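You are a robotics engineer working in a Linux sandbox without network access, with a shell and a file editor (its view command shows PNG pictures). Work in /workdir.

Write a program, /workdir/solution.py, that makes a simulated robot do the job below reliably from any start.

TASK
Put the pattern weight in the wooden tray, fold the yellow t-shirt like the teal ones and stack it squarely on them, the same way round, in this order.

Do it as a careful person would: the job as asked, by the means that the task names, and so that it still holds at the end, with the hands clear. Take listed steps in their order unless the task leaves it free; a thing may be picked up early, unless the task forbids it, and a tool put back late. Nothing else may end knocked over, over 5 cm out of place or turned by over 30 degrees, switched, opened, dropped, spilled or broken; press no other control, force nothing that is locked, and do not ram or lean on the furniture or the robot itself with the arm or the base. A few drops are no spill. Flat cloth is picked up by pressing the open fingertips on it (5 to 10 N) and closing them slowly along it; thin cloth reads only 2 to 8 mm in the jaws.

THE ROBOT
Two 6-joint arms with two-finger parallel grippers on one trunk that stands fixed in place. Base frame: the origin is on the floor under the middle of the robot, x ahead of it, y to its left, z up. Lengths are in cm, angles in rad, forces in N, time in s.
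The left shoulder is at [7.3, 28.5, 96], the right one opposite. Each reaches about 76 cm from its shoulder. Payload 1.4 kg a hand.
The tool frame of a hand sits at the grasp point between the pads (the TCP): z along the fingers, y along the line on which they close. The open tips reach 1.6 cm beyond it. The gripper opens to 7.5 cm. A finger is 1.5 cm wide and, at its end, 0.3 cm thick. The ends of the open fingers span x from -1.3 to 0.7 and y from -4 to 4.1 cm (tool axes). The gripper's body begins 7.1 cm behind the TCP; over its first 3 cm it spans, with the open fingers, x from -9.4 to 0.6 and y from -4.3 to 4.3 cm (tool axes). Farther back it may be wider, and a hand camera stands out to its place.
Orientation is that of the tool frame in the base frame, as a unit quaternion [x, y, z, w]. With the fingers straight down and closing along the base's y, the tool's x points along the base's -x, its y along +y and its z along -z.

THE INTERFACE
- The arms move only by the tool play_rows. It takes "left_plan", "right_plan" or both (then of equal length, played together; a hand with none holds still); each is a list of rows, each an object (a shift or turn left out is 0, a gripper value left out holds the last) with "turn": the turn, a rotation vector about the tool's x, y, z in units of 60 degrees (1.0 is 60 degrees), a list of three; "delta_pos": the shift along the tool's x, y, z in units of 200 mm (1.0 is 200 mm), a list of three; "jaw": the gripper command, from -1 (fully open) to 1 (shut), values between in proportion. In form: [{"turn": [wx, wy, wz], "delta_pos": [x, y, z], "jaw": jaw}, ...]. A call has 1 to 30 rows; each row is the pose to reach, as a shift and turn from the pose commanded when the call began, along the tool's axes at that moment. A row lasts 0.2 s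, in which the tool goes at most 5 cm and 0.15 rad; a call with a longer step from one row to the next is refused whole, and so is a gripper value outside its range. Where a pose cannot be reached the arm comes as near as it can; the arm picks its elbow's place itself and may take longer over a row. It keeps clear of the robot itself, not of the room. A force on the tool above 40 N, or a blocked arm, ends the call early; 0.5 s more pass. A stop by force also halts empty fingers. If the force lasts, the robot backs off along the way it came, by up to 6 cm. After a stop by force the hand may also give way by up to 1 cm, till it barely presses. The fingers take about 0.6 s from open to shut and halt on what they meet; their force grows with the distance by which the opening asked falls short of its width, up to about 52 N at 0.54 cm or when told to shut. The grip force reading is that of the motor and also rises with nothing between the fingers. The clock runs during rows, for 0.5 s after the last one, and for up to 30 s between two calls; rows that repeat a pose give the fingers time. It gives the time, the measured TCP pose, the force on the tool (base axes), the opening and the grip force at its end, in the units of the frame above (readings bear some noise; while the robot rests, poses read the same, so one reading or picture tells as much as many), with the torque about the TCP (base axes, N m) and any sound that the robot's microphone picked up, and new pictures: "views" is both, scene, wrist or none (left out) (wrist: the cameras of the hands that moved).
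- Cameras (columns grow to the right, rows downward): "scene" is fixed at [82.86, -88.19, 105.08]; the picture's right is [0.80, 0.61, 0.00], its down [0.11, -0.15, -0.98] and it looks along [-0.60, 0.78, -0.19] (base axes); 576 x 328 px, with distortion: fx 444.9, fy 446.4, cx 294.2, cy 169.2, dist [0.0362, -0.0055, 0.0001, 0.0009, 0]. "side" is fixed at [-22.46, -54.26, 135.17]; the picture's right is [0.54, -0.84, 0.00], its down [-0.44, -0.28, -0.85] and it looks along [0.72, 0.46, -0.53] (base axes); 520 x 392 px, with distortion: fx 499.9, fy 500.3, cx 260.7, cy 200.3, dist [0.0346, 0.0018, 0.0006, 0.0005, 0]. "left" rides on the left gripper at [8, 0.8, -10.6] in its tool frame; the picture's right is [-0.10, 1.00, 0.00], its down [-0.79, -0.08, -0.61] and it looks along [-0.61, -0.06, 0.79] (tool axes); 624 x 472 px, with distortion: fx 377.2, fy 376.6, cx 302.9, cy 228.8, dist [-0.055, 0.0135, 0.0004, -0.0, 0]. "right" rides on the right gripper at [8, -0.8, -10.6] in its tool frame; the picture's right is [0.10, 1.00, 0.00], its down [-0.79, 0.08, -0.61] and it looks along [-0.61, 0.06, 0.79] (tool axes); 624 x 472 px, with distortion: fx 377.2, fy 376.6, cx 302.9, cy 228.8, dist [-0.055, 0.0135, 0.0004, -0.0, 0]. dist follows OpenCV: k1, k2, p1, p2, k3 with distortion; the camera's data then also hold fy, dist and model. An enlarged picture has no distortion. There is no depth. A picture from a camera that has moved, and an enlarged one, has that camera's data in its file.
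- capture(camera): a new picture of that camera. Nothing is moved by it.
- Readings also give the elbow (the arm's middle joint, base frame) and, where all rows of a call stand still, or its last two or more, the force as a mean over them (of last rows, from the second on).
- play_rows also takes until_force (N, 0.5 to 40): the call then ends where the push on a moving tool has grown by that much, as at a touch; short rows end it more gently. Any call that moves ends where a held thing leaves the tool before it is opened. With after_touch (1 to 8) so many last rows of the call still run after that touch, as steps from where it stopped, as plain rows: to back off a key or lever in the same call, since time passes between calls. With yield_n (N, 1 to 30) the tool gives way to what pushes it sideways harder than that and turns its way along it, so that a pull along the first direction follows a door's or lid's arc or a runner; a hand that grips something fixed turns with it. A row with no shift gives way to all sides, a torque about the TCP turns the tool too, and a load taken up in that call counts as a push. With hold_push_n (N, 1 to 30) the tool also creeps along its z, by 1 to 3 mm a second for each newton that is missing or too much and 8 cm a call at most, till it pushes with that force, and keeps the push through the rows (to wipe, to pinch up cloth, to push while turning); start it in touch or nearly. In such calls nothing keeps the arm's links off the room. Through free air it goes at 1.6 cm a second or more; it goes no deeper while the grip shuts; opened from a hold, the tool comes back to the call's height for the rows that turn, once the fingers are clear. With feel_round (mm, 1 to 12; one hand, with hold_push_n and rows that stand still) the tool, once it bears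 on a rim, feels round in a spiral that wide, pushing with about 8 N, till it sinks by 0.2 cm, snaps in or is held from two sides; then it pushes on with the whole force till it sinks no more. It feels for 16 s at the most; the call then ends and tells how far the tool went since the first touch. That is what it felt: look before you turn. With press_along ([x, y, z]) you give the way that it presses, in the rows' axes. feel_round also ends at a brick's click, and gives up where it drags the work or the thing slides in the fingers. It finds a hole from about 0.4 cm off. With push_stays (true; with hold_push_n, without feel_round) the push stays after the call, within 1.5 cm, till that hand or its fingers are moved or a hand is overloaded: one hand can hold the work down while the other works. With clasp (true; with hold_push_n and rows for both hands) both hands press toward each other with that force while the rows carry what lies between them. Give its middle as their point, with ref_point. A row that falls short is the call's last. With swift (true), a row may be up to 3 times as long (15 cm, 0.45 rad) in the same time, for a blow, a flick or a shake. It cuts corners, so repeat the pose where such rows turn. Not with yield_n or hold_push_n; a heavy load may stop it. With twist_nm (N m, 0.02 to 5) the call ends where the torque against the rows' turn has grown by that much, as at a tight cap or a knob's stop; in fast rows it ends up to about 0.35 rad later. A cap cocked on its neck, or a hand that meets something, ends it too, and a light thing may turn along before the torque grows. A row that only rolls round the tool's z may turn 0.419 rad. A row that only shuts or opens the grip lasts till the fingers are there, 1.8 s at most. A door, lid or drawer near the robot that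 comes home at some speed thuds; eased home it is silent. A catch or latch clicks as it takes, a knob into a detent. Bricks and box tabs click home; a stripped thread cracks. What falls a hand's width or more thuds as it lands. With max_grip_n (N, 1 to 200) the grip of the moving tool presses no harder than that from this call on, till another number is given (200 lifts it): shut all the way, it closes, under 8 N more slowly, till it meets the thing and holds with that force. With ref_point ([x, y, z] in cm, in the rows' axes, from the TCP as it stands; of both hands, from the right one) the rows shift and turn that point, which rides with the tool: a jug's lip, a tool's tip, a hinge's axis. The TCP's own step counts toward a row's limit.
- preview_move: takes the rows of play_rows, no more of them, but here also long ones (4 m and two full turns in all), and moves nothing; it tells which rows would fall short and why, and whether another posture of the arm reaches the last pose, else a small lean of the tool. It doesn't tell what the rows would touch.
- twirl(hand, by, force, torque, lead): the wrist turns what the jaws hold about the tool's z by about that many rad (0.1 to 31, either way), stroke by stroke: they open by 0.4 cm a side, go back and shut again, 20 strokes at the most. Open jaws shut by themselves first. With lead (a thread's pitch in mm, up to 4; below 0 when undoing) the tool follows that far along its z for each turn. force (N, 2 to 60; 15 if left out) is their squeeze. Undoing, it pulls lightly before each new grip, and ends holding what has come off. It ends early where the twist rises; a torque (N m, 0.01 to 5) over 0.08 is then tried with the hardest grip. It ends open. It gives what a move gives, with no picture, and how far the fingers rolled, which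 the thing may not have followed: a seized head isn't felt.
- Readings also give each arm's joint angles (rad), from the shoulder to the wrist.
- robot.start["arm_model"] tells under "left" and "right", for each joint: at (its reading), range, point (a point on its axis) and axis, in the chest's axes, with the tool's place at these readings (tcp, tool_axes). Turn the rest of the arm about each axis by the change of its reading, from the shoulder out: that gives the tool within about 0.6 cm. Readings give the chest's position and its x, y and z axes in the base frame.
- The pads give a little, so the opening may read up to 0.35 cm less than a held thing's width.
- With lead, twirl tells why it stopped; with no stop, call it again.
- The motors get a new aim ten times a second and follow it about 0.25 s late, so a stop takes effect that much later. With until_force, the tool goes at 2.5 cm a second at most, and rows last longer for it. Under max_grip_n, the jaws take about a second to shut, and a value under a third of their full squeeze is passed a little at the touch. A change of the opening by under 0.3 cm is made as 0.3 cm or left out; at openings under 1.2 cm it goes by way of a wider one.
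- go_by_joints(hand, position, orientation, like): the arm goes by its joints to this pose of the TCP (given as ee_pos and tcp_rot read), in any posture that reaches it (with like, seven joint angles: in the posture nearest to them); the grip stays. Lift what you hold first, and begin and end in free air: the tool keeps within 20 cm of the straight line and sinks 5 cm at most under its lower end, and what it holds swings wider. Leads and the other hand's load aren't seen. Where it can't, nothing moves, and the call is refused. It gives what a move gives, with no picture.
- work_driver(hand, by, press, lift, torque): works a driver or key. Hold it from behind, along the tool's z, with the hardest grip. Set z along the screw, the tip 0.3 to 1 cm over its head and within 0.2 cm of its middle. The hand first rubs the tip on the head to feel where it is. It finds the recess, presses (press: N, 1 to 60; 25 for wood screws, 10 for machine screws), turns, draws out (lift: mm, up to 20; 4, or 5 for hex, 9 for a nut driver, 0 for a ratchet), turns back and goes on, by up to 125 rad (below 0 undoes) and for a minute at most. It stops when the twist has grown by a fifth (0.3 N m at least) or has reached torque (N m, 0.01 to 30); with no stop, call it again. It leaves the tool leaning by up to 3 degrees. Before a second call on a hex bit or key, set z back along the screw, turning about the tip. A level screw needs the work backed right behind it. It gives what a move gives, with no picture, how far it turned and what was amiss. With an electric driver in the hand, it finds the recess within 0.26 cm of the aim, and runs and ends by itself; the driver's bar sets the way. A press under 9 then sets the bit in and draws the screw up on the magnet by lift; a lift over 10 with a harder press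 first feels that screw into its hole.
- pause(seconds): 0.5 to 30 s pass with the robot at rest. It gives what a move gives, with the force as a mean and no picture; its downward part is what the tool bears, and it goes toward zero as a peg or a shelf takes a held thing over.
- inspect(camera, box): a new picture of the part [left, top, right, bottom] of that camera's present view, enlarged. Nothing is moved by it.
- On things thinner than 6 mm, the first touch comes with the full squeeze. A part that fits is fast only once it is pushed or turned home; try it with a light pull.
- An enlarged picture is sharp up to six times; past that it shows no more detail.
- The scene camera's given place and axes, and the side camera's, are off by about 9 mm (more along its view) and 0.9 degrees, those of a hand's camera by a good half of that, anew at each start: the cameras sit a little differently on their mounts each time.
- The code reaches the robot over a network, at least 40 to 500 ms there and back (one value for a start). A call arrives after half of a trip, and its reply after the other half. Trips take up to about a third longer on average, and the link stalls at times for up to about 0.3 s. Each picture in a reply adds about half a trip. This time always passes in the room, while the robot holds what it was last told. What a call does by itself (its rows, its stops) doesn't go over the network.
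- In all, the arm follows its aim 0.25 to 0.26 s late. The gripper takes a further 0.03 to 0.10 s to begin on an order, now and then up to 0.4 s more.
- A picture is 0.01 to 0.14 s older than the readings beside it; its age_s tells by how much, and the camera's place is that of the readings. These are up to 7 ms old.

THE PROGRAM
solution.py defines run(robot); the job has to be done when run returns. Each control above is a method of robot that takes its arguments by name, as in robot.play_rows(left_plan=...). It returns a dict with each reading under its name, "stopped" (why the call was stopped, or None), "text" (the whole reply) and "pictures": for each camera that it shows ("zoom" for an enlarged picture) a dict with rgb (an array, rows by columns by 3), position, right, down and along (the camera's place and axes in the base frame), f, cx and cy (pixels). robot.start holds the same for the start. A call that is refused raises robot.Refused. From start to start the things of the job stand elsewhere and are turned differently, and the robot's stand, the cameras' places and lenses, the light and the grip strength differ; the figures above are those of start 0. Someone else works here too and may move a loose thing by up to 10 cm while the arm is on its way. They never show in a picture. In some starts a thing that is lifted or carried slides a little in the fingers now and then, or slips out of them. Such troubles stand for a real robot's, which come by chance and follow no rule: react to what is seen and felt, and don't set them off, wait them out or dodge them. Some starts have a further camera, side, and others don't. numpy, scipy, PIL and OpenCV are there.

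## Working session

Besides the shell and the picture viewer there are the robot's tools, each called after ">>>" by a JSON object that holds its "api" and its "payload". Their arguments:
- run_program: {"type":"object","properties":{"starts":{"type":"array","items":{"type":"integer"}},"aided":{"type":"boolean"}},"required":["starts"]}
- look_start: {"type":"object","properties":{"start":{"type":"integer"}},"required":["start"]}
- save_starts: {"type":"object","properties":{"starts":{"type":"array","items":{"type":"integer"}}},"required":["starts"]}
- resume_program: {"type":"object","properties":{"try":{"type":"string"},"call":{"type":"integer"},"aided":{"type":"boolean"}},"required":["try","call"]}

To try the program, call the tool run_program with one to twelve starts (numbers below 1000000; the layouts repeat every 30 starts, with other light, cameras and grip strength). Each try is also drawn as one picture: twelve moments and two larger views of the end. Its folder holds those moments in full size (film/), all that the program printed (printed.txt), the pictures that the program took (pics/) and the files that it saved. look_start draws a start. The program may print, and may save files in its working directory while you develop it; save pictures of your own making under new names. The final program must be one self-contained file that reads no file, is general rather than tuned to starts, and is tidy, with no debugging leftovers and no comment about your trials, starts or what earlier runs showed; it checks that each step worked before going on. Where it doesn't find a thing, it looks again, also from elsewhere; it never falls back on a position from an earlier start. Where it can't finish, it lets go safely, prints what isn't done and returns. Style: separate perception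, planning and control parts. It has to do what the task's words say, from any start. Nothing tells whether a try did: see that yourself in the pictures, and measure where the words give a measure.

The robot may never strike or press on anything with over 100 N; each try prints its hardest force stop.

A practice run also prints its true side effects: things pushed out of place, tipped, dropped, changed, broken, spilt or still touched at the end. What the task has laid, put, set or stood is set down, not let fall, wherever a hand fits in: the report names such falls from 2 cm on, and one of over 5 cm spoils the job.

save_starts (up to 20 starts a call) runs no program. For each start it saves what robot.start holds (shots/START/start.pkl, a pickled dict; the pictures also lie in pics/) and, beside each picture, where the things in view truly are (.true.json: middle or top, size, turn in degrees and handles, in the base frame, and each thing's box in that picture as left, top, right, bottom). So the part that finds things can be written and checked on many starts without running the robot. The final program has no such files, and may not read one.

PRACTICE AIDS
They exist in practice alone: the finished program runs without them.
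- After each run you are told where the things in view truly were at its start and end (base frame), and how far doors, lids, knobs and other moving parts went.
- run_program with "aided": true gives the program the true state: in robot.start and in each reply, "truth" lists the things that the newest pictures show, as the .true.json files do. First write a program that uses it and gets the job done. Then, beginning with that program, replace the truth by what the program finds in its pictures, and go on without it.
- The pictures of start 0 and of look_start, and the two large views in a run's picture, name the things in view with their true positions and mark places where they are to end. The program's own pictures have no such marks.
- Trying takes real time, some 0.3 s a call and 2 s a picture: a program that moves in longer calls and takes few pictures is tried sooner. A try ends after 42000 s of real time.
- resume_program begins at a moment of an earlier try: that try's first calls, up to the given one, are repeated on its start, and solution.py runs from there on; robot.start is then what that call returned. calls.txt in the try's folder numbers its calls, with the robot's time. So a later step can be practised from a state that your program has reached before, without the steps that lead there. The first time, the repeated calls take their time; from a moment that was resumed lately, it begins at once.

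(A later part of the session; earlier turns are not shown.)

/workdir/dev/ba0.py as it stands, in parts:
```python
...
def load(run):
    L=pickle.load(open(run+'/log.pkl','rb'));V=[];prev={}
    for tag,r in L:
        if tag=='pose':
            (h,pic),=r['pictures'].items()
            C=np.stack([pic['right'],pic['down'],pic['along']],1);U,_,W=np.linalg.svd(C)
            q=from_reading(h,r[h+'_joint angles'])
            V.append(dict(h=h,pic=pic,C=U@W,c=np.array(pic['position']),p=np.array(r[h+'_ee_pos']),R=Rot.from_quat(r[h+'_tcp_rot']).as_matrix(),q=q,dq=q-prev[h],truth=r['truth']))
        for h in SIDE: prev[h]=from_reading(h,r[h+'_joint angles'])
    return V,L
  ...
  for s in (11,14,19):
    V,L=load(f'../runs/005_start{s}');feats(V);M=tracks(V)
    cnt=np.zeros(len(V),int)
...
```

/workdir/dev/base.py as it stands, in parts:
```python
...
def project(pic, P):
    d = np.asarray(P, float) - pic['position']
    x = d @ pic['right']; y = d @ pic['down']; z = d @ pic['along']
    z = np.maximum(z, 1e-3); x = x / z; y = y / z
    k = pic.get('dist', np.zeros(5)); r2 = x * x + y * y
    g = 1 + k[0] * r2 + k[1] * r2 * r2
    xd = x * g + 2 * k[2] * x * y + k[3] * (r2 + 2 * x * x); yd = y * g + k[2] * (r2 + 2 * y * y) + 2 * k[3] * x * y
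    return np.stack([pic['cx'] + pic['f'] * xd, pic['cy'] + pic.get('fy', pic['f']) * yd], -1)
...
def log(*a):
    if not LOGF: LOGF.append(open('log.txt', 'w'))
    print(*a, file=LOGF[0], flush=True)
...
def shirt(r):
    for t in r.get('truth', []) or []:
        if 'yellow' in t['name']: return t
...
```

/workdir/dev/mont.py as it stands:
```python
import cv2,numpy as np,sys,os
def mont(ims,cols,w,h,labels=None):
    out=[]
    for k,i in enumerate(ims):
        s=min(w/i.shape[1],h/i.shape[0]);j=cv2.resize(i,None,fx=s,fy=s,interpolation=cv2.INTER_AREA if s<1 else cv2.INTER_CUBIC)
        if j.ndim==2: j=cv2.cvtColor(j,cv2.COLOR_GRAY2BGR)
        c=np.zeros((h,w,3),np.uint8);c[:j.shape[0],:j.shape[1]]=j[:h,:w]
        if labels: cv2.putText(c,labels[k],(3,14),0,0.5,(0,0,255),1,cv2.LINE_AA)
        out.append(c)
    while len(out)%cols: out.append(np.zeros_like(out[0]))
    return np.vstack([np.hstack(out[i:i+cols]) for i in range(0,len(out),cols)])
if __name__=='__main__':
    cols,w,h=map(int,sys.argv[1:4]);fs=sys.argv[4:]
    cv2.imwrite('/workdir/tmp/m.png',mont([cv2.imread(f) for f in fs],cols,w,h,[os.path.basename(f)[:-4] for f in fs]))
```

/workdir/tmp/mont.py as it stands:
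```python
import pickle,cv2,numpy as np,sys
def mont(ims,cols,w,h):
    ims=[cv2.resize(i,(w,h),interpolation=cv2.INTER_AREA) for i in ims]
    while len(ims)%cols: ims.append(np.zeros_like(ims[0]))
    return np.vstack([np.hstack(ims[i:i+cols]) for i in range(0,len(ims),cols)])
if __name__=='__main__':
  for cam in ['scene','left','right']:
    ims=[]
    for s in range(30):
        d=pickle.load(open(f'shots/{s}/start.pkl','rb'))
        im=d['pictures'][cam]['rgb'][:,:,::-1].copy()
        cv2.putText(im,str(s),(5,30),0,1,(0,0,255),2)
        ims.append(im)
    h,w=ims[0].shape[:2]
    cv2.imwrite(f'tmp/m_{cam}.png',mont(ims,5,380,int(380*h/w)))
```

>>> {"api": "run_program", "payload": {"starts": [7,9,10,20,19,24], "aided": true}}

```text
start 7: the program ran to its end; ended at 74 s after 27 calls; force stops 0; side effects: none; picture: runs/006_start7/film.png
truly, at the start (base frame, cm): pattern weight middle [27.9, -25.6, 75.8], turned -132.0 degrees; wooden tray top [35.0, 27.5, 74.5], turned 90.0 degrees; yellow t-shirt middle [35.6, -0.3, 76.4], its own corners (two of the hem, then the upper outer ends) [[33.2, 1.1, 74.2], [27.7, 3.8, 74.3], [29.3, 5.3, 74.4], [42.5, -2.6, 74.1]], the middle of its top edge [32.0, 11.1, 74.2], 26% lying open; wooden tray middle [35.0, 27.5, 75.1], turned -90.0 degrees; folded teal t-shirt middle [37.3, -49.0, 77.0], turned -53.0 degrees; folded teal t-shirt middle [37.2, -48.8, 75.0], turned -56.0 degrees
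truly, at the end (base frame, cm): pattern weight middle [27.9, -25.6, 75.8], turned -132.0 degrees; wooden tray top [35.0, 27.5, 74.5], turned 90.0 degrees; yellow t-shirt middle [31.5, 4.7, 75.6], its own corners (two of the hem, then the upper outer ends) [[41.9, -4.1, 74.2], [37.1, 14.0, 74.1], [31.4, 13.7, 76.0], [22.9, -9.7, 74.7]], the middle of its top edge [30.4, 4.4, 74.2], 39% lying open; folded teal t-shirt middle [37.3, -49.0, 77.0], turned -53.0 degrees; folded teal t-shirt middle [37.2, -48.8, 75.0], turned -56.0 degrees; wooden tray middle [35.0, 27.5, 75.1], turned -90.0 degrees
real 566.8402121067047

start 9: the program ran to its end; ended at 76 s after 37 calls; force stops 1, the hardest at 67 N; side effects: none; picture: runs/006_start9/film.png
truly, at the start (base frame, cm): pattern weight middle [27.4, -25.1, 75.8], turned -168.0 degrees; wooden tray top [35.0, 17.5, 74.5], turned 90.0 degrees; yellow t-shirt middle [35.4, -7.8, 76.4], its own corners (two of the hem, then the upper outer ends) [[33.6, -5.6, 74.2], [29.3, -1.2, 74.3], [31.4, -0.3, 74.4], [41.1, -12.2, 74.1]], the middle of its top edge [35.8, 4.2, 74.2], 26% lying open; wooden tray middle [35.0, 17.5, 75.1], turned -90.0 degrees; folded teal t-shirt middle [40.6, -59.6, 77.0], turned -64.0 degrees; folded teal t-shirt middle [40.8, -58.7, 75.0], turned -67.0 degrees
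truly, at the end (base frame, cm): pattern weight middle [27.4, -25.1, 75.8], turned -168.0 degrees; wooden tray top [35.0, 17.5, 74.5], turned 90.0 degrees; yellow t-shirt middle [34.2, -10.2, 75.2], its own corners (two of the hem, then the upper outer ends) [[43.6, -24.1, 74.2], [46.6, -6.3, 74.7], [40.8, -1.0, 74.1], [26.3, -20.2, 75.7]], the middle of its top edge [26.7, 0.6, 76.1], 53% lying open; folded teal t-shirt middle [40.6, -59.6, 77.0], turned -64.0 degrees; folded teal t-shirt middle [40.8, -58.7, 75.0], turned -67.0 degrees; wooden tray middle [35.0, 17.5, 75.1], turned -90.0 degrees
real 400.11913442611694

start 10: the program ran to its end; ended at 84 s after 43 calls; force stops 1, the hardest at 47 N; side effects: none; picture: runs/006_start10/film.png
truly, at the start (base frame, cm): pattern weight middle [37.5, -26.8, 75.8], turned -6.0 degrees; wooden tray top [35.0, 27.5, 74.5], turned 90.0 degrees; yellow t-shirt middle [40.2, -7.5, 76.4], its own corners (two of the hem, then the upper outer ends) [[39.0, -5.0, 74.2], [36.1, 0.4, 74.3], [38.3, 0.8, 74.4], [44.4, -13.3, 74.1]], the middle of its top edge [43.8, 3.9, 74.2], 26% lying open; wooden tray middle [35.0, 27.5, 75.1], turned -90.0 degrees; folded teal t-shirt middle [37.8, -44.9, 77.0], turned -73.0 degrees; folded teal t-shirt middle [38.1, -43.8, 75.0], turned -76.0 degrees
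truly, at the end (base frame, cm): pattern weight middle [37.5, -26.8, 75.8], turned -6.0 degrees; wooden tray top [35.0, 27.5, 74.5], turned 90.0 degrees; yellow t-shirt middle [37.8, -1.3, 74.8], its own corners (two of the hem, then the upper outer ends) [[45.3, -15.4, 74.2], [55.7, -7.3, 74.4], [44.9, 17.7, 74.1], [29.3, -10.8, 76.2]], the middle of its top edge [26.7, 11.6, 75.5], 72% lying open; folded teal t-shirt middle [37.8, -44.9, 77.0], turned -73.0 degrees; folded teal t-shirt middle [38.1, -43.8, 75.0], turned -76.0 degrees; wooden tray middle [35.0, 27.5, 75.1], turned -90.0 degrees
real 409.01938462257385

start 20: the program ran to its end; ended at 70 s after 30 calls; force stops 0; side effects: none; picture: runs/006_start20/film.png
truly, at the start (base frame, cm): pattern weight middle [38.7, -33.4, 75.8], turned -123.0 degrees; wooden tray top [35.0, 17.5, 74.5], turned 90.0 degrees; yellow t-shirt middle [39.4, -9.4, 76.4], its own corners (two of the hem, then the upper outer ends) [[38.2, -6.9, 74.2], [35.0, -1.5, 74.3], [37.3, -1.1, 74.4], [43.8, -15.0, 74.1]], the middle of its top edge [42.7, 2.2, 74.2], 26% lying open; wooden tray middle [35.0, 17.5, 75.1], turned -90.0 degrees; folded teal t-shirt middle [42.0, -55.5, 77.0], turned -101.0 degrees; folded teal t-shirt middle [42.5, -55.1, 75.0], turned -103.0 degrees
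truly, at the end (base frame, cm): pattern weight middle [38.7, -33.4, 75.8], turned -123.0 degrees; wooden tray top [35.0, 17.5, 74.5], turned 90.0 degrees; yellow t-shirt middle [33.3, -8.1, 75.4], its own corners (two of the hem, then the upper outer ends) [[30.1, -15.1, 74.8], [30.2, -0.9, 76.3], [38.7, -0.3, 78.7], [41.0, -23.3, 74.1]], the middle of its top edge [42.0, -6.3, 74.3], 45% lying open; folded teal t-shirt middle [42.0, -55.5, 77.0], turned -101.0 degrees; folded teal t-shirt middle [42.5, -55.1, 75.0], turned -103.0 degrees; wooden tray middle [35.0, 17.5, 75.1], turned -90.0 degrees
real 632.1443996429443

start 19: the program ran to its end; ended at 85 s after 29 calls; force stops 0; side effects: none; picture: runs/006_start19/film.png
truly, at the start (base frame, cm): pattern weight middle [58.0, -25.7, 75.8], turned 80.0 degrees; wooden tray top [40.0, 22.5, 74.5], turned 90.0 degrees; yellow t-shirt middle [45.9, -5.0, 76.4], its own corners (two of the hem, then the upper outer ends) [[44.5, -2.6, 74.2], [41.1, 2.6, 74.3], [43.4, 3.1, 74.4], [50.5, -10.5, 74.1]], the middle of its top edge [48.6, 6.7, 74.2], 26% lying open; wooden tray middle [40.0, 22.5, 75.1], turned -90.0 degrees; folded teal t-shirt middle [49.5, -50.2, 77.0], turned -85.0 degrees; folded teal t-shirt middle [50.0, -49.5, 75.0], turned -88.0 degrees
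truly, at the end (base frame, cm): pattern weight middle [58.0, -25.7, 75.8], turned 80.0 degrees; wooden tray top [40.0, 22.5, 74.5], turned 90.0 degrees; yellow t-shirt middle [38.0, -3.1, 74.8], its own corners (two of the hem, then the upper outer ends) [[29.2, -13.5, 74.5], [35.6, 3.1, 74.7], [46.7, 8.6, 75.2], [48.9, -20.5, 74.5]], the middle of its top edge [54.2, 0.9, 74.2], 64% lying open; folded teal t-shirt middle [49.5, -50.2, 77.0], turned -85.0 degrees; wooden tray middle [40.0, 22.5, 75.1], turned -90.0 degrees; folded teal t-shirt middle [50.0, -49.5, 75.0], turned -88.0 degrees
real 625.6841459274292

start 24: the program ran to its end; ended at 88 s after 31 calls; force stops 0; side effects: none; picture: runs/006_start24/film.png
truly, at the start (base frame, cm): pattern weight middle [42.3, -24.1, 75.8], turned -41.0 degrees; wooden tray top [40.0, 22.5, 74.5], turned 90.0 degrees; yellow t-shirt middle [43.2, -4.5, 76.4], its own corners (two of the hem, then the upper outer ends) [[40.9, -2.8, 74.2], [35.6, 0.3, 74.3], [37.4, 1.8, 74.4], [49.8, -7.4, 74.1]], the middle of its top edge [40.6, 7.2, 74.2], 26% lying open; wooden tray middle [40.0, 22.5, 75.1], turned -90.0 degrees; folded teal t-shirt middle [45.9, -51.3, 77.0], turned -67.0 degrees; folded teal t-shirt middle [46.2, -50.2, 75.0], turned -70.0 degrees
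truly, at the end (base frame, cm): pattern weight middle [42.3, -24.1, 75.8], turned -41.0 degrees; wooden tray top [40.0, 22.5, 74.5], turned 90.0 degrees; yellow t-shirt middle [31.2, -4.5, 75.3], its own corners (two of the hem, then the upper outer ends) [[40.7, -22.2, 74.2], [47.4, 2.3, 75.2], [28.9, 11.1, 75.7], [27.8, -18.7, 76.6]], the middle of its top edge [27.1, 1.0, 74.2], 52% lying open; folded teal t-shirt middle [45.9, -51.3, 77.0], turned -67.0 degrees; folded teal t-shirt middle [46.2, -50.2, 75.0], turned -70.0 degrees; wooden tray middle [40.0, 22.5, 75.1], turned -90.0 degrees
real 619.5230967998505
```

```bash
cd /workdir/runs; cut -c1-215 006_start10/log.txt | sed 's/  */ /g' | head -64; ls 006_start10/pics/*.png | xargs -n1 basename | tr '\n' ' '; cd 006_start10/pics;  python3 ../../../dev/mont.py 5 380 290 $(ls *.png | sed -n '5,50p')
```

```text
sync left [31.26 11.15 98.24] [31.26 11.18 97.62] 0.8
sync right [ 34.44 -19.56 98.22] [ 34.44 -19.54 97.51] 1.7
3 above t=3.2 n=4 dt=1.5 real=1 l aim [43.44 2.77 84.7 ] err [-1.19 0.64 -0.18] rot [ 0.8 2.4 -0.2] F [-6.3, 4.2, -1.7] w 4.0 g 0.0 
3 above t=3.2 n=4 dt=1.5 real=1 r aim [ 48.21 -15.59 84.7 ] err [-0.15 0.06 -0.29] rot [-0.9 -0. -0.7] F [-6.1, -1.9, -1.7] w 4.0 g 0.1 
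4 pinch t=11.0 n=9 dt=7.8 real=151 l aim [43.44 2.77 74.4 ] err [-0.95 -0.08 1.67] rot [2.2 1.1 2.4] F [-5.0, 3.0, 9.3] w 0.27 g 15.6 
4 pinch t=11.0 n=9 dt=7.8 real=151 r aim [ 48.21 -15.59 74.4 ] err [-1.07 0.58 1.54] rot [-3.2 1.7 -2.5] F [-3.8, -1.7, 10.7] w 0.43 g 54.8 
5 lift t=12.2 n=2 dt=1.2 real=24 l aim [43.44 2.77 84.4 ] err [ 0.21 -0.63 0.08] rot [ 2. -2.2 2.4] F [0.0, -0.4, 1.0] w 0.24 g 15.3 
5 lift t=12.2 n=2 dt=1.2 real=24 r aim [ 48.21 -15.59 84.4 ] err [0.66 0.87 0.27] rot [-2.1 -2.7 -2.6] F [0.2, 0.5, 1.4] w 0.43 g 54.7 
6 hang t=14.7 n=7 dt=2.5 real=35 l aim [ 42. 9.5 118. ] err [-0.09 -0.04 0.41] rot [ 1.2 -0.6 1.7] F [-1.2, -0.4, -3.1] w 0.24 g 15.8 
6 hang t=14.7 n=7 dt=2.5 real=35 r aim [ 42. -8.5 118. ] err [ 0.25 -0.57 0.22] rot [ 1.3 -0.5 0.1] F [-0.5, -0.6, -2.4] w 0.43 g 54.9 
{'name': 'yellow t-shirt', 'centre': [42.9, 0.0, 104.2], 'corners': [[37.3, -10.1, 94.5], [44.6, -13.2, 90.5], [45.5, 11.3, 101.1], [40.2, 12.0, 104.8]], 'top_z': 120.6, 'own_corners': [[37.1, -9.0, 94.7], [40.1, -0
7 stretch t=16.0 n=2 dt=1.3 real=15 l aim [ 42. 10.5 118. ] err [-0.21 0.01 -0.17] rot [1.2 0.2 1.6] F [2.5, -1.4, 3.2] w 0.24 g 15.6 
7 stretch t=16.0 n=2 dt=1.3 real=15 r aim [ 42. -9.5 118. ] err [ 0.29 -0.31 0.23] rot [ 1.2 -0.6 -0.1] F [2.6, 2.3, 2.3] w 0.43 g 54.8 
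d 20 20.32
8 stretch t=17.4 n=2 dt=1.4 real=15 l aim [ 42. 11.5 118. ] err [-0.2 -0.24 0.02] rot [ 1.9 -0.2 1.9] F [1.4, -2.1, 1.3] w 0.24 g 15.5 
8 stretch t=17.4 n=2 dt=1.4 real=15 r aim [ 42. -10.5 118. ] err [ 0.14 -0.31 0.02] rot [ 1.1 -0.2 -0.2] F [2.1, 3.8, 4.1] w 0.43 g 54.9 
d 22 22.07
9 stretch t=18.5 n=2 dt=1.1 real=12 l aim [ 42. 12.5 118. ] err [-0.34 -0.67 -0.02] rot [ 2.5 -0.2 2.1] F [1.8, -3.3, 3.3] w 0.24 g 16.2 
9 stretch t=18.5 n=2 dt=1.1 real=12 r aim [ 42. -11.5 118. ] err [ 0.08 -0.08 0.09] rot [ 0.7 -0.5 -0.4] F [2.7, 3.8, 3.0] w 0.43 g 55.3 
d 24 23.41
10 stretch t=19.8 n=2 dt=1.3 real=14 l aim [ 42. 13.5 118. ] err [-0.57 -1.19 -0.09] rot [ 3.8 -0.1 2.4] F [2.6, -4.2, 2.3] w 0.27 g 16.2 
10 stretch t=19.8 n=2 dt=1.3 real=14 r aim [ 42. -12.5 118. ] err [-0.2 0.36 -0.08] rot [-0.6 -0.4 -0.5] F [2.0, 4.4, 2.5] w 0.43 g 55.1 
d 26 24.450000000000003
11 stretch t=20.9 n=2 dt=1.1 real=12 l aim [ 42. 14.5 118. ] err [-0.59 -1.7 0.03] rot [ 5.3 -0.3 2.5] F [3.4, -5.3, 2.9] w 0.27 g 15.6 
11 stretch t=20.9 n=2 dt=1.1 real=12 r aim [ 42. -13.5 118. ] err [-0.15 1.04 0.04] rot [-2. -0.4 -0.7] F [2.6, 6.7, 3.6] w 0.43 g 55.6 
d 28 25.26
12 hang t=21.8 n=1 dt=0.9 real=10 l aim [ 42. 13.75 118. ] err [-0.56 -1.5 -0.48] rot [4.7 0.6 2.1] F [-2.4, 0.9, -5.7] w 0.27 g 15.5 
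12 hang t=21.8 n=1 dt=0.9 real=10 r aim [ 42. -12.75 118. ] err [ 0. 0.87 -0.2 ] rot [-1.4 0.1 -0.6] F [-3.2, -0.2, -4.9] w 0.43 g 54.5 
{'name': 'yellow t-shirt', 'centre': [42.3, -1.0, 104.3], 'corners': [[39.3, -16.5, 92.0], [41.7, -15.8, 91.6], [44.9, 11.6, 100.4], [38.7, 12.7, 101.2]], 'top_z': 120.3, 'own_corners': [[36.3, -10.2, 94.4], [37.6, 
14 lay t=26.1 n=16 dt=4.3 real=44 l aim [27. 13.75 78. ] err [ 0.09 -1.54 0.17] rot [ 3.9 -2.2 2.1] F [2.9, -3.3, -1.6] w 0.24 g 15.3 
14 lay t=26.1 n=16 dt=4.3 real=44 r aim [ 27. -12.75 78. ] err [0.45 0.56 0.15] rot [-0.8 -2.6 -0.7] F [2.6, 3.4, -2.1] w 0.43 g 54.8 
15 release t=28.1 n=5 dt=2.0 real=14 l aim [27. 13.75 90. ] err [ 0.33 -1.07 0.12] rot [ 2.4 -2.9 2.1] F [0.2, 0.1, -1.8] w 3.94 g 0.1 
15 release t=28.1 n=5 dt=2.0 real=14 r aim [ 27. -12.75 90. ] err [0.91 0.35 0.38] rot [ 0.9 -2.8 -1. ] F [-0.3, -0.8, -1.4] w 4.02 g 0.1 
16 look t=31.3 n=12 dt=3.2 real=5 l aim [ 39.11 8.54 114.7 ] err [-0.02 -0.13 -0.36] rot [1. 0. 1.7] F [-1.6, 4.4, -3.0] w 0.0 g 42.5 
16 look t=31.3 n=12 dt=3.2 real=5 r aim [ 22. -45. 100.] err [-0.48 -0.2 0.02] rot [ 1.8 0.4 -0.6] F [1.0, 0.5, -3.2] w 0.0 g 40.6 
{'name': 'yellow t-shirt', 'centre': [38.0, -1.3, 74.9], 'corners': [[27.2, 14.8, 75.7], [25.3, -11.5, 75.4], [55.4, -12.3, 74.2], [46.3, 17.2, 74.3]], 'top_z': 78.2, 'own_corners': [[46.2, -15.4, 74.2], [55.8, -7.2
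17 look t=35.9 n=18 dt=4.6 real=3 r aim [ 39.11 -7.54 112.7 ] err [ 0.1 -0. -0.3] rot [-0.5 0.2 -1.9] F [-2.5, -3.6, -3.9] w 0.0 g 40.3 
17 look t=35.9 n=18 dt=4.6 real=3 l aim [ 22. 45. 100.] err [ 0.36 -0.11 0.09] rot [ 0.8 -0.9 -1.4] F [3.1, 1.7, 1.7] w 0.0 g 42.6 
{'name': 'yellow t-shirt', 'centre': [38.0, -1.3, 74.9], 'corners': [[27.2, 14.8, 75.7], [25.3, -11.5, 75.4], [55.4, -12.3, 74.2], [46.3, 17.2, 74.3]], 'top_z': 78.2, 'own_corners': [[46.2, -15.4, 74.2], [55.8, -7.2
18 park t=40.3 n=18 dt=4.4 real=3 r aim [ 22. -45. 100.] err [-0.13 0.71 0.02] rot [-0.8 0.7 1.5] F [1.6, -2.5, 1.8] w 0.0 g 40.5 
19 above t=42.6 n=8 dt=2.3 real=1 l aim [44.57 16.1 84.7 ] err [-0.05 -0.91 -0.16] rot [ 2.5 -0.4 -1.9] F [-5.7, 2.4, -1.0] w 4.0 g 0.1 
19 above t=42.6 n=8 dt=2.3 real=1 r aim [30.23 -9.51 84.7 ] err [-0.54 0.18 -0.35] rot [-1.8 0.5 1.9] F [-0.3, 0.6, 0.8] w 4.0 g 0.0 
20 pinch t=44.3 n=9 dt=1.7 real=8 l aim [44.57 16.1 74.4 ] err [-0.72 -0.73 1.42] rot [ 2.1 1.3 -1.9] F [-0.3, 0.2, 3.5] w 3.0 g 0.2 stopped in row 6 (left hand): the force on the tool passed its limit at 47 N (t
20 pinch t=44.3 n=9 dt=1.7 real=8 r aim [30.23 -9.51 74.4 ] err [-1.58 -0.24 1.63] rot [-2.3 2.6 1.9] F [0.5, 0.8, 4.2] w 3.0 g 0.2 stopped in row 6 (left hand): the force on the tool passed its limit at 47 N (th
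21 lift t=45.5 n=2 dt=1.2 real=9 l aim [43.85 15.37 85.82] err [ 0.99 -0.84 0.71] rot [ 1.1 -2.8 -1.6] F [0.5, 0.4, 0.8] w 3.0 g 0.1 
21 lift t=45.5 n=2 dt=1.2 real=9 r aim [28.65 -9.75 86.03] err [0.76 1.23 0.34] rot [-0.6 -3.6 1.5] F [-0.3, -0.9, -0.2] w 3.0 g 0.2 
22 hang t=47.9 n=8 dt=2.4 real=4 l aim [ 42. 16.5 118. ] err [0.22 0.35 0.7 ] rot [-1.2 -0.2 1.6] F [1.0, 0.6, -2.2] w 3.0 g 0.2 
22 hang t=47.9 n=8 dt=2.4 real=4 r aim [ 42. -15.5 118. ] err [-0.51 0.67 0.4 ] rot [-0.7 -0.7 -0.1] F [-0.5, 0.0, -2.8] w 3.0 g 0.1 
{'name': 'yellow t-shirt', 'centre': [37.8, -1.3, 74.8], 'corners': [[24.1, -12.4, 76.3], [49.5, -17.1, 74.2], [46.2, 17.5, 74.2], [27.2, 14.7, 75.6]], 'top_z': 76.9, 'own_corners': [[45.3, -15.4, 74.2], [55.7, -7.3
23 stretch t=49.3 n=2 dt=1.4 real=1 l aim [ 42. 17.5 118. ] err [0.47 0.38 0.56] rot [-1.5 0. 1.8] F [1.9, -0.8, 3.3] w 3.0 g 0.0 
23 stretch t=49.3 n=2 dt=1.4 real=1 r aim [ 42. -16.5 118. ] err [-0.46 0.84 -0.03] rot [-0.9 -0.2 0.2] F [2.2, 1.6, 3.4] w 3.0 g 0.0 
d 34 33.54
24 stretch t=50.4 n=2 dt=1.1 real=1 l aim [ 42. 18.5 118. ] err [0.48 0.52 0.34] rot [-1.6 0.2 1.8] F [1.9, -2.4, 2.6] w 3.0 g 0.0 
24 stretch t=50.4 n=2 dt=1.1 real=1 r aim [ 42. -17.5 118. ] err [-0.14 0.79 0.08] rot [-0.7 -0.4 0.4] F [2.5, 1.3, 2.2] w 3.0 g 0.2 
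d 36 35.730000000000004
25 stretch t=51.5 n=2 dt=1.1 real=1 l aim [ 42. 19.5 118. ] err [0.36 0.61 0.26] rot [-1.7 0.1 1.9] F [1.4, -1.4, 2.8] w 3.0 g 0.1 
25 stretch t=51.5 n=2 dt=1.1 real=1 r aim [ 42. -18.5 118. ] err [-0.35 0.8 0.08] rot [-0.9 -0.4 0.5] F [2.9, 1.8, 3.2] w 3.0 g 0.1 
d 38 37.81
26 stretch t=52.6 n=2 dt=1.1 real=1 l aim [ 42. 20.5 118. ] err [0.15 0.59 0.16] rot [-1.7 0.7 2. ] F [2.2, -1.2, 3.0] w 3.0 g 0.0 
26 stretch t=52.6 n=2 dt=1.1 real=1 r aim [ 42. -19.5 118. ] err [-0.49 0.67 -0.12] rot [-0.9 0.4 0.5] F [1.5, 3.1, 2.0] w 3.0 g 0.1 
d 40 39.92
27 stretch t=53.6 n=2 dt=1.0 real=1 l aim [ 42. 21.5 118. ] err [0.13 0.69 0.01] rot [-1.9 1. 2. ] F [2.8, -0.7, 1.8] w 3.0 g 0.0 
27 stretch t=53.6 n=2 dt=1.0 real=1 r aim [ 42. -20.5 118. ] err [-0.48 0.7 -0.03] rot [-0.9 0.5 0.5] F [3.0, 1.7, 2.6] w 3.0 g 0.1 
d 42 41.99
000_left.png 000_right.png 000_scene.png 000_side.png 004_left.png 004_right.png 007_left.png 007_right.png 007_scene.png 014_left.png 014_right.png 014_scene.png 015_side.png 016_scene.png 018_left.png 018_right.png 018_scene.png 019_left.png 019_right.png 023_left.png 023_right.png 026_left.png 026_right.png 026_scene.png 043_left.png 043_right.png 043_scene.png 044_side.png 045_scene.png 047_left.png 047_right.png 047_scene.png 048_left.png 048_right.png 
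```

View /workdir/tmp/m.png

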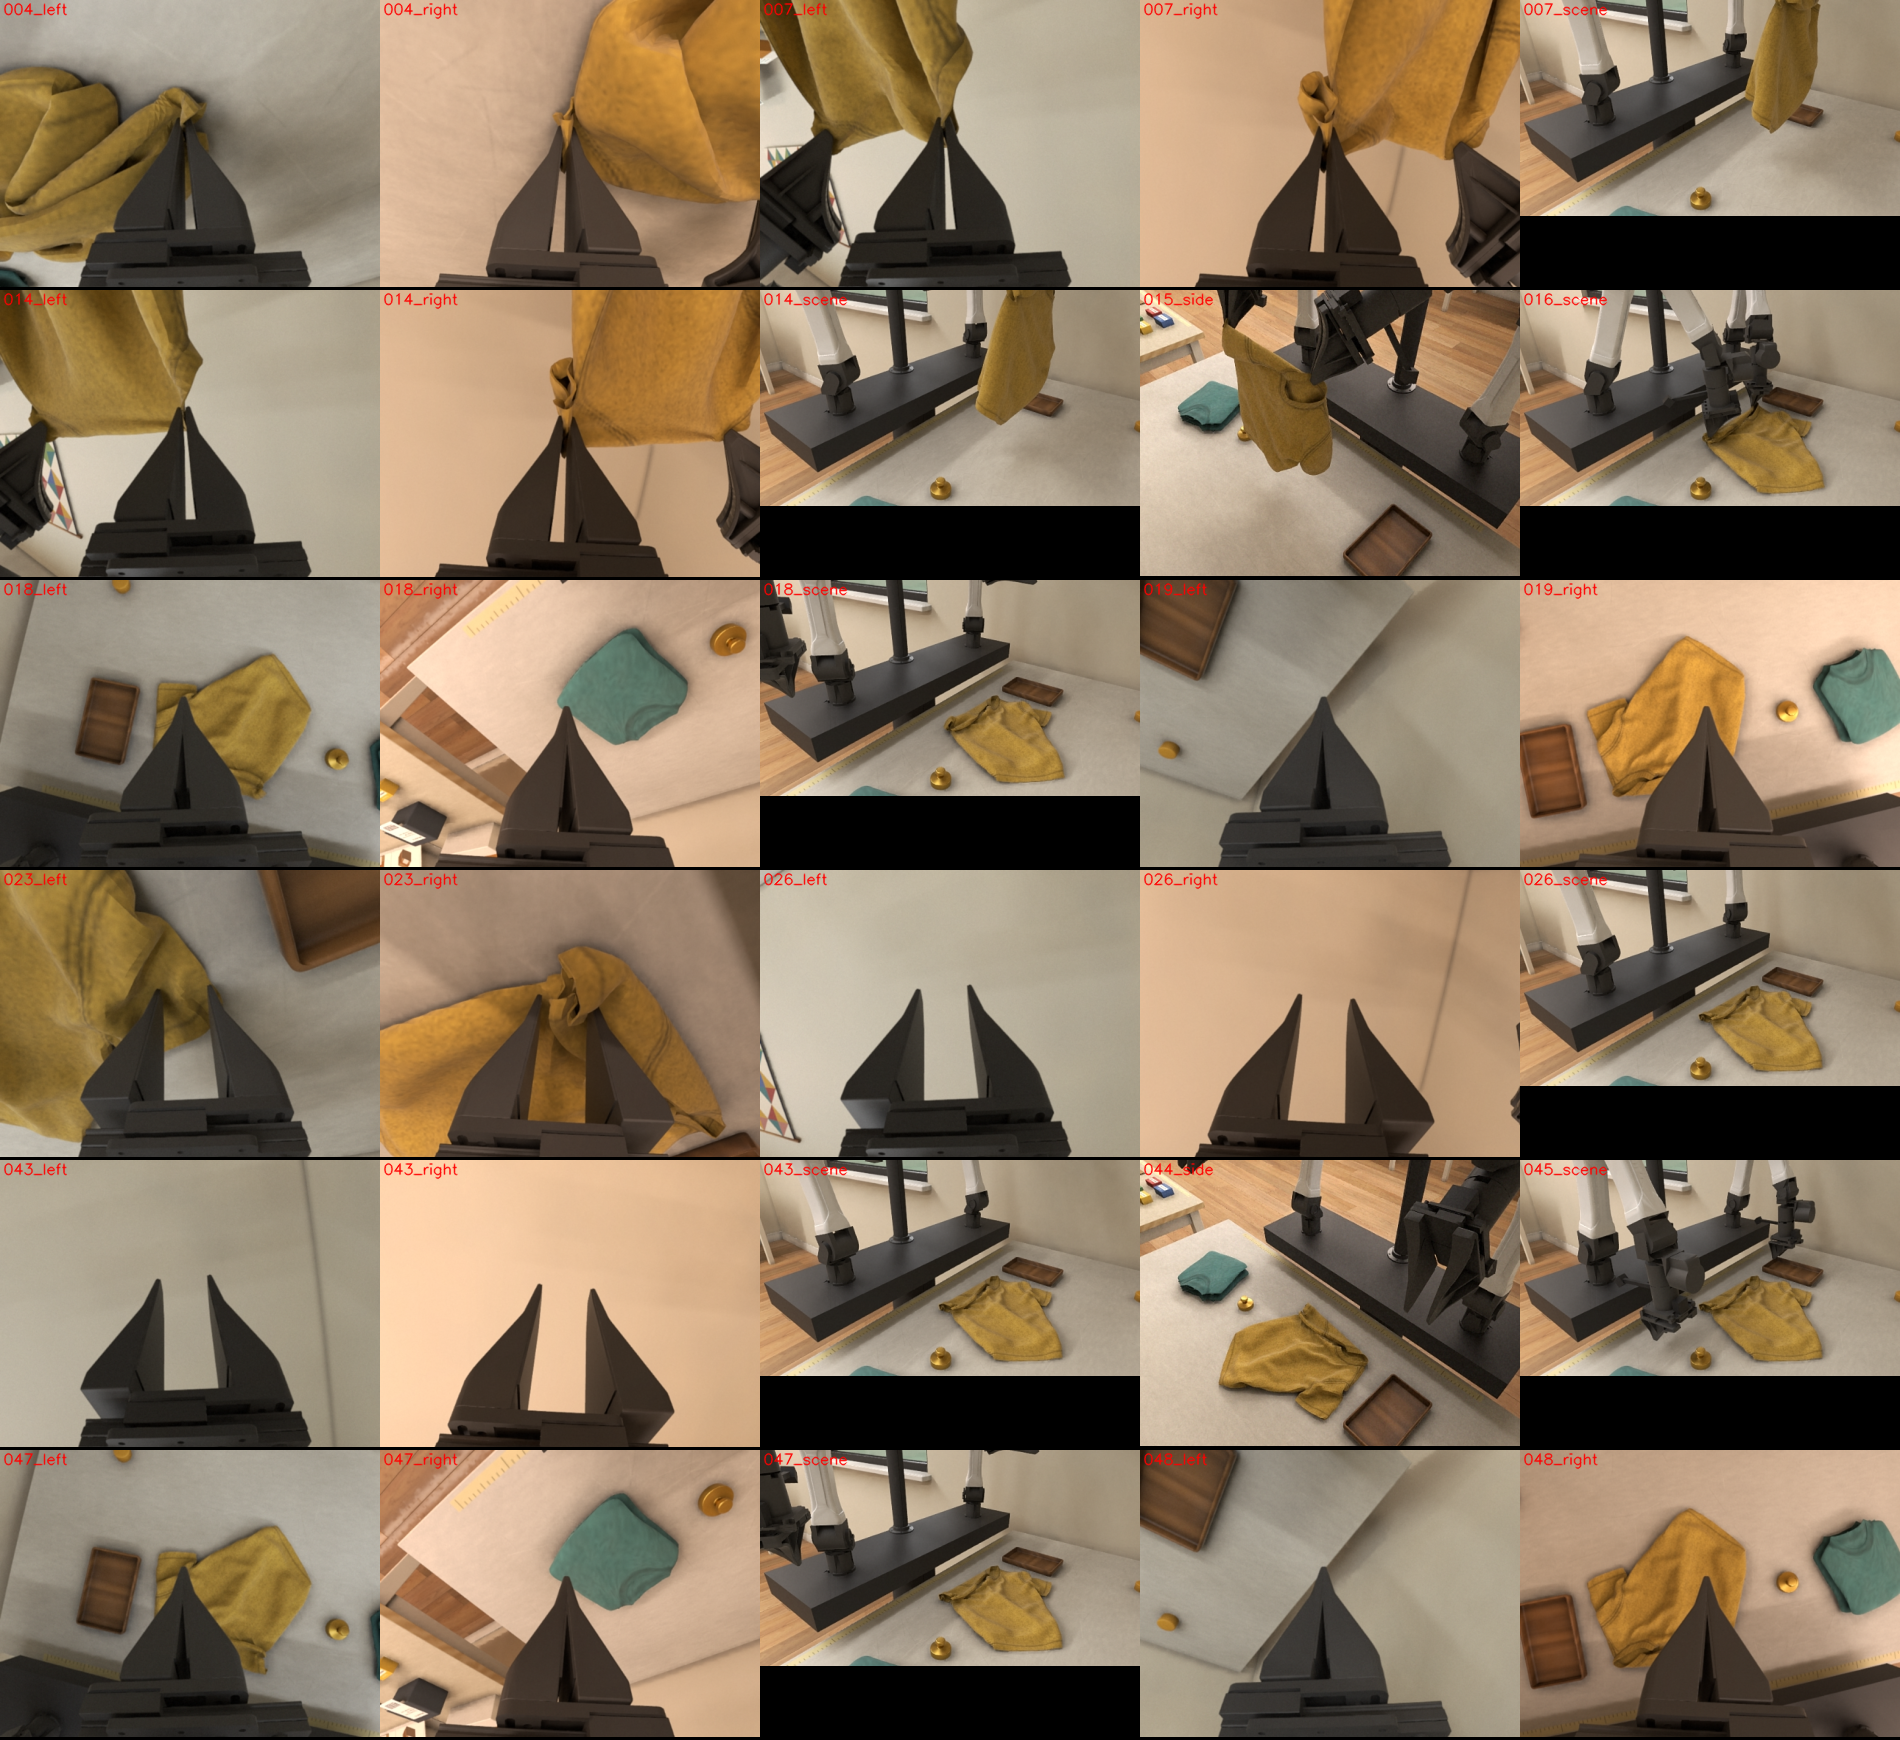

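```bash
cd /workdir/dev; cat > show.py <<'E'
from base import *
from mont import mont
import sys,glob
def ortho(pic,z=74.3,xr=(10,75),yr=(-35,30),s=7):
    X,Y=np.meshgrid(np.arange(xr[1],xr[0],-1/s),np.arange(yr[1],yr[0],-1/s),indexing='ij')
    uv=project(pic,np.stack([X,Y,X*0+z],-1)).astype(np.float32)
    return cv2.remap(pic['rgb'],uv[...,0],uv[...,1],cv2.INTER_CUBIC)
ims=[];lab=[]
for run in sorted(glob.glob('../runs/'+sys.argv[1]+'*')):
    L=pickle.load(open(run+'/log.pkl','rb'));k=0
    for tag,r in L:
        if tag=='look':
            h=['left','right'][k%2];k+=1
            o=ortho(r['pictures'][h])[:,:,::-1].copy();y=shirt(r)
            if y:
                for i,p in enumerate(y['own_corners']+[y['neck']]): cv2.putText(o,'0123n'[i],(int((30-p[1])*7)-4,int((75-p[0])*7)+4),0,0.5,(255,0,0),2)
            ims.append(o);lab.append(run[-7:]+' %d %s'%(k,y and y['lies_open']))
cv2.imwrite('../tmp/m.png',mont(ims,4,455,455,lab))
E
python3 show.py 006; cd ../runs; grep -h -E "pinch|^d " 006*/log.txt | cut -c1-170 | sed 's/  */ /g' | awk '/^d/{last=$0;next}{if(last)print last; last=""; print}'
```

```text
4 pinch t=11.0 n=9 dt=7.8 real=151 l aim [43.44 2.77 74.4 ] err [-0.95 -0.08 1.67] rot [2.2 1.1 2.4] F [-5.0, 3.0, 9.3] w 0.27 g 15.6 
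4 pinch t=11.0 n=9 dt=7.8 real=151 r aim [ 48.21 -15.59 74.4 ] err [-1.07 0.58 1.54] rot [-3.2 1.7 -2.5] F [-3.8, -1.7, 10.7] w 0.43 g 54.8 
d 28 25.26
20 pinch t=44.3 n=9 dt=1.7 real=8 l aim [44.57 16.1 74.4 ] err [-0.72 -0.73 1.42] rot [ 2.1 1.3 -1.9] F [-0.3, 0.2, 3.5] w 3.0 g 0.2 stopped in row 6 (left hand): the 
20 pinch t=44.3 n=9 dt=1.7 real=8 r aim [30.23 -9.51 74.4 ] err [-1.58 -0.24 1.63] rot [-2.3 2.6 1.9] F [0.5, 0.8, 4.2] w 3.0 g 0.2 stopped in row 6 (left hand): the f
d 60 59.620000000000005
4 pinch t=16.9 n=9 dt=12.4 real=237 l aim [48.33 5.55 74.4 ] err [-0.65 -0.46 1.61] rot [3.1 0.4 2.2] F [-4.1, 0.4, 10.8] w 0.25 g 12.0 
4 pinch t=16.9 n=9 dt=12.4 real=237 r aim [ 54.5 -12.41 74.4 ] err [0.4 0.61 1.53] rot [ 0.3 -1.6 2.1] F [0.4, 0.1, 8.4] w 0.4 g 55.7 
d 26 24.11
19 pinch t=60.1 n=9 dt=12.5 real=112 l aim [51.83 -8.4 74.4 ] err [ 0.35 -1.66 2.2 ] rot [ 1.9 -3.7 -2.4] F [-5.6, 3.9, 7.2] w 0.34 g 55.7 
19 pinch t=60.1 n=9 dt=12.5 real=112 r aim [ 42.86 -22.17 74.4 ] err [-0.77 0.78 1.42] rot [-2.2 1.3 2.1] F [-2.9, -0.4, 13.7] w 0.8 g 6.5 
d 24 18.65
4 pinch t=10.9 n=9 dt=7.8 real=243 l aim [42.38 1.06 74.4 ] err [-0.76 -0.35 1.66] rot [3.2 0.7 2.2] F [-1.1, -1.1, 10.4] w 0.7 g 7.6 
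4 pinch t=10.9 n=9 dt=7.8 real=243 r aim [ 47.66 -17.15 74.4 ] err [-0.72 0.49 1.18] rot [-2.4 1.3 -2.5] F [0.3, -0.3, 9.1] w 0.38 g 19.9 
d 24 21.299999999999997
19 pinch t=45.5 n=9 dt=3.6 real=23 l aim [48.72 -6.8 74.4 ] err [-0.77 -1.22 1.64] rot [ 2.6 -2.7 -1.3] F [-2.6, 1.3, 5.3] w 0.36 g 51.8 
19 pinch t=45.5 n=9 dt=3.6 real=23 r aim [ 40.7 -19.23 74.4 ] err [-1.66 0.57 0.93] rot [-2.1 2.3 4.8] F [-0.5, -0.4, 15.3] w 0.33 g 52.4 
d 24 16.869999999999997
4 pinch t=11.4 n=9 dt=7.9 real=142 l aim [40.86 6.05 74.4 ] err [-1.06 -0.41 1.48] rot [2.8 1.3 2.6] F [-1.3, -0.2, 11.7] w 0.24 g 16.5 
4 pinch t=11.4 n=9 dt=7.9 real=142 r aim [54.19 -7.48 74.4 ] err [0.18 0.91 1.79] rot [-2.3 -1.5 -2.3] F [-4.9, -0.9, 9.7] w 0.37 g 58.0 
d 26 23.46
20 pinch t=59.2 n=9 dt=12.9 real=108 l aim [44.82 4.09 74.4 ] err [-1.11 -0.99 1.58] rot [ 3. 0.7 -2. ] F [-6.8, 3.8, 9.6] w 0.48 g 34.9 
20 pinch t=59.2 n=9 dt=12.9 real=108 r aim [ 31.93 -14.35 74.4 ] err [-1.48 0.66 1.28] rot [-3.4 2.1 2.7] F [-0.7, -0.4, 16.0] w 0.31 g 58.2 
d 34 29.11
4 pinch t=11.0 n=9 dt=8.0 real=176 l aim [32.36 9.97 74.4 ] err [-1.13 -0.04 1.31] rot [3.3 1.9 2.1] F [-1.5, 0.1, 14.9] w 0.3 g 13.9 
4 pinch t=11.0 n=9 dt=8.0 real=176 r aim [46.85 -2.26 74.4 ] err [-0.36 0.67 1.53] rot [-2.7 -0.2 -2.2] F [1.8, 2.2, 10.6] w 0.42 g 57.2 
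d 22 20.12
17 pinch t=50.8 n=9 dt=8.0 real=84 l aim [42.85 4.23 74.4 ] err [ 0.33 -0.21 1.54] rot [ 1.7 0.9 -4.2] F [0.7, -0.9, 8.5] w 0.8 g 9.3 
17 pinch t=50.8 n=9 dt=8.0 real=84 r aim [ 29.05 -10.24 74.4 ] err [-1.81 0.53 1.48] rot [-4.4 2.4 2.5] F [1.0, 0.4, 15.3] w 0.4 g 56.9 
d 34 26.689999999999998
4 pinch t=11.2 n=9 dt=8.2 real=169 l aim [35.76 3.02 74.4 ] err [-1.04 0.23 1.73] rot [2.9 1.5 2.1] F [-3.3, 1.7, 12.3] w 0.77 g 6.7 
4 pinch t=11.2 n=9 dt=8.2 real=169 r aim [ 45.28 -13.42 74.4 ] err [-0.67 0.65 1.74] rot [-2.2 0.8 -2.2] F [-0.5, -0.2, 12.3] w 0.49 g 33.6 
d 22 20.14
18 pinch t=42.6 n=9 dt=1.5 real=6 l aim [44.87 -6.66 74.4 ] err [-1.86 -0.42 1.45] rot [ 1.7 0.6 -0.2] F [-0.2, 0.7, 0.9] w 3.99 g 0.0 stopped in row 5 (left hand): the
18 pinch t=42.6 n=9 dt=1.5 real=6 r aim [ 42.66 -22.76 74.4 ] err [-1.04 1.37 1.6 ] rot [-3.1 1.4 4.2] F [0.8, -0.2, 2.9] w 3.99 g 0.2 stopped in row 5 (left hand): 
```

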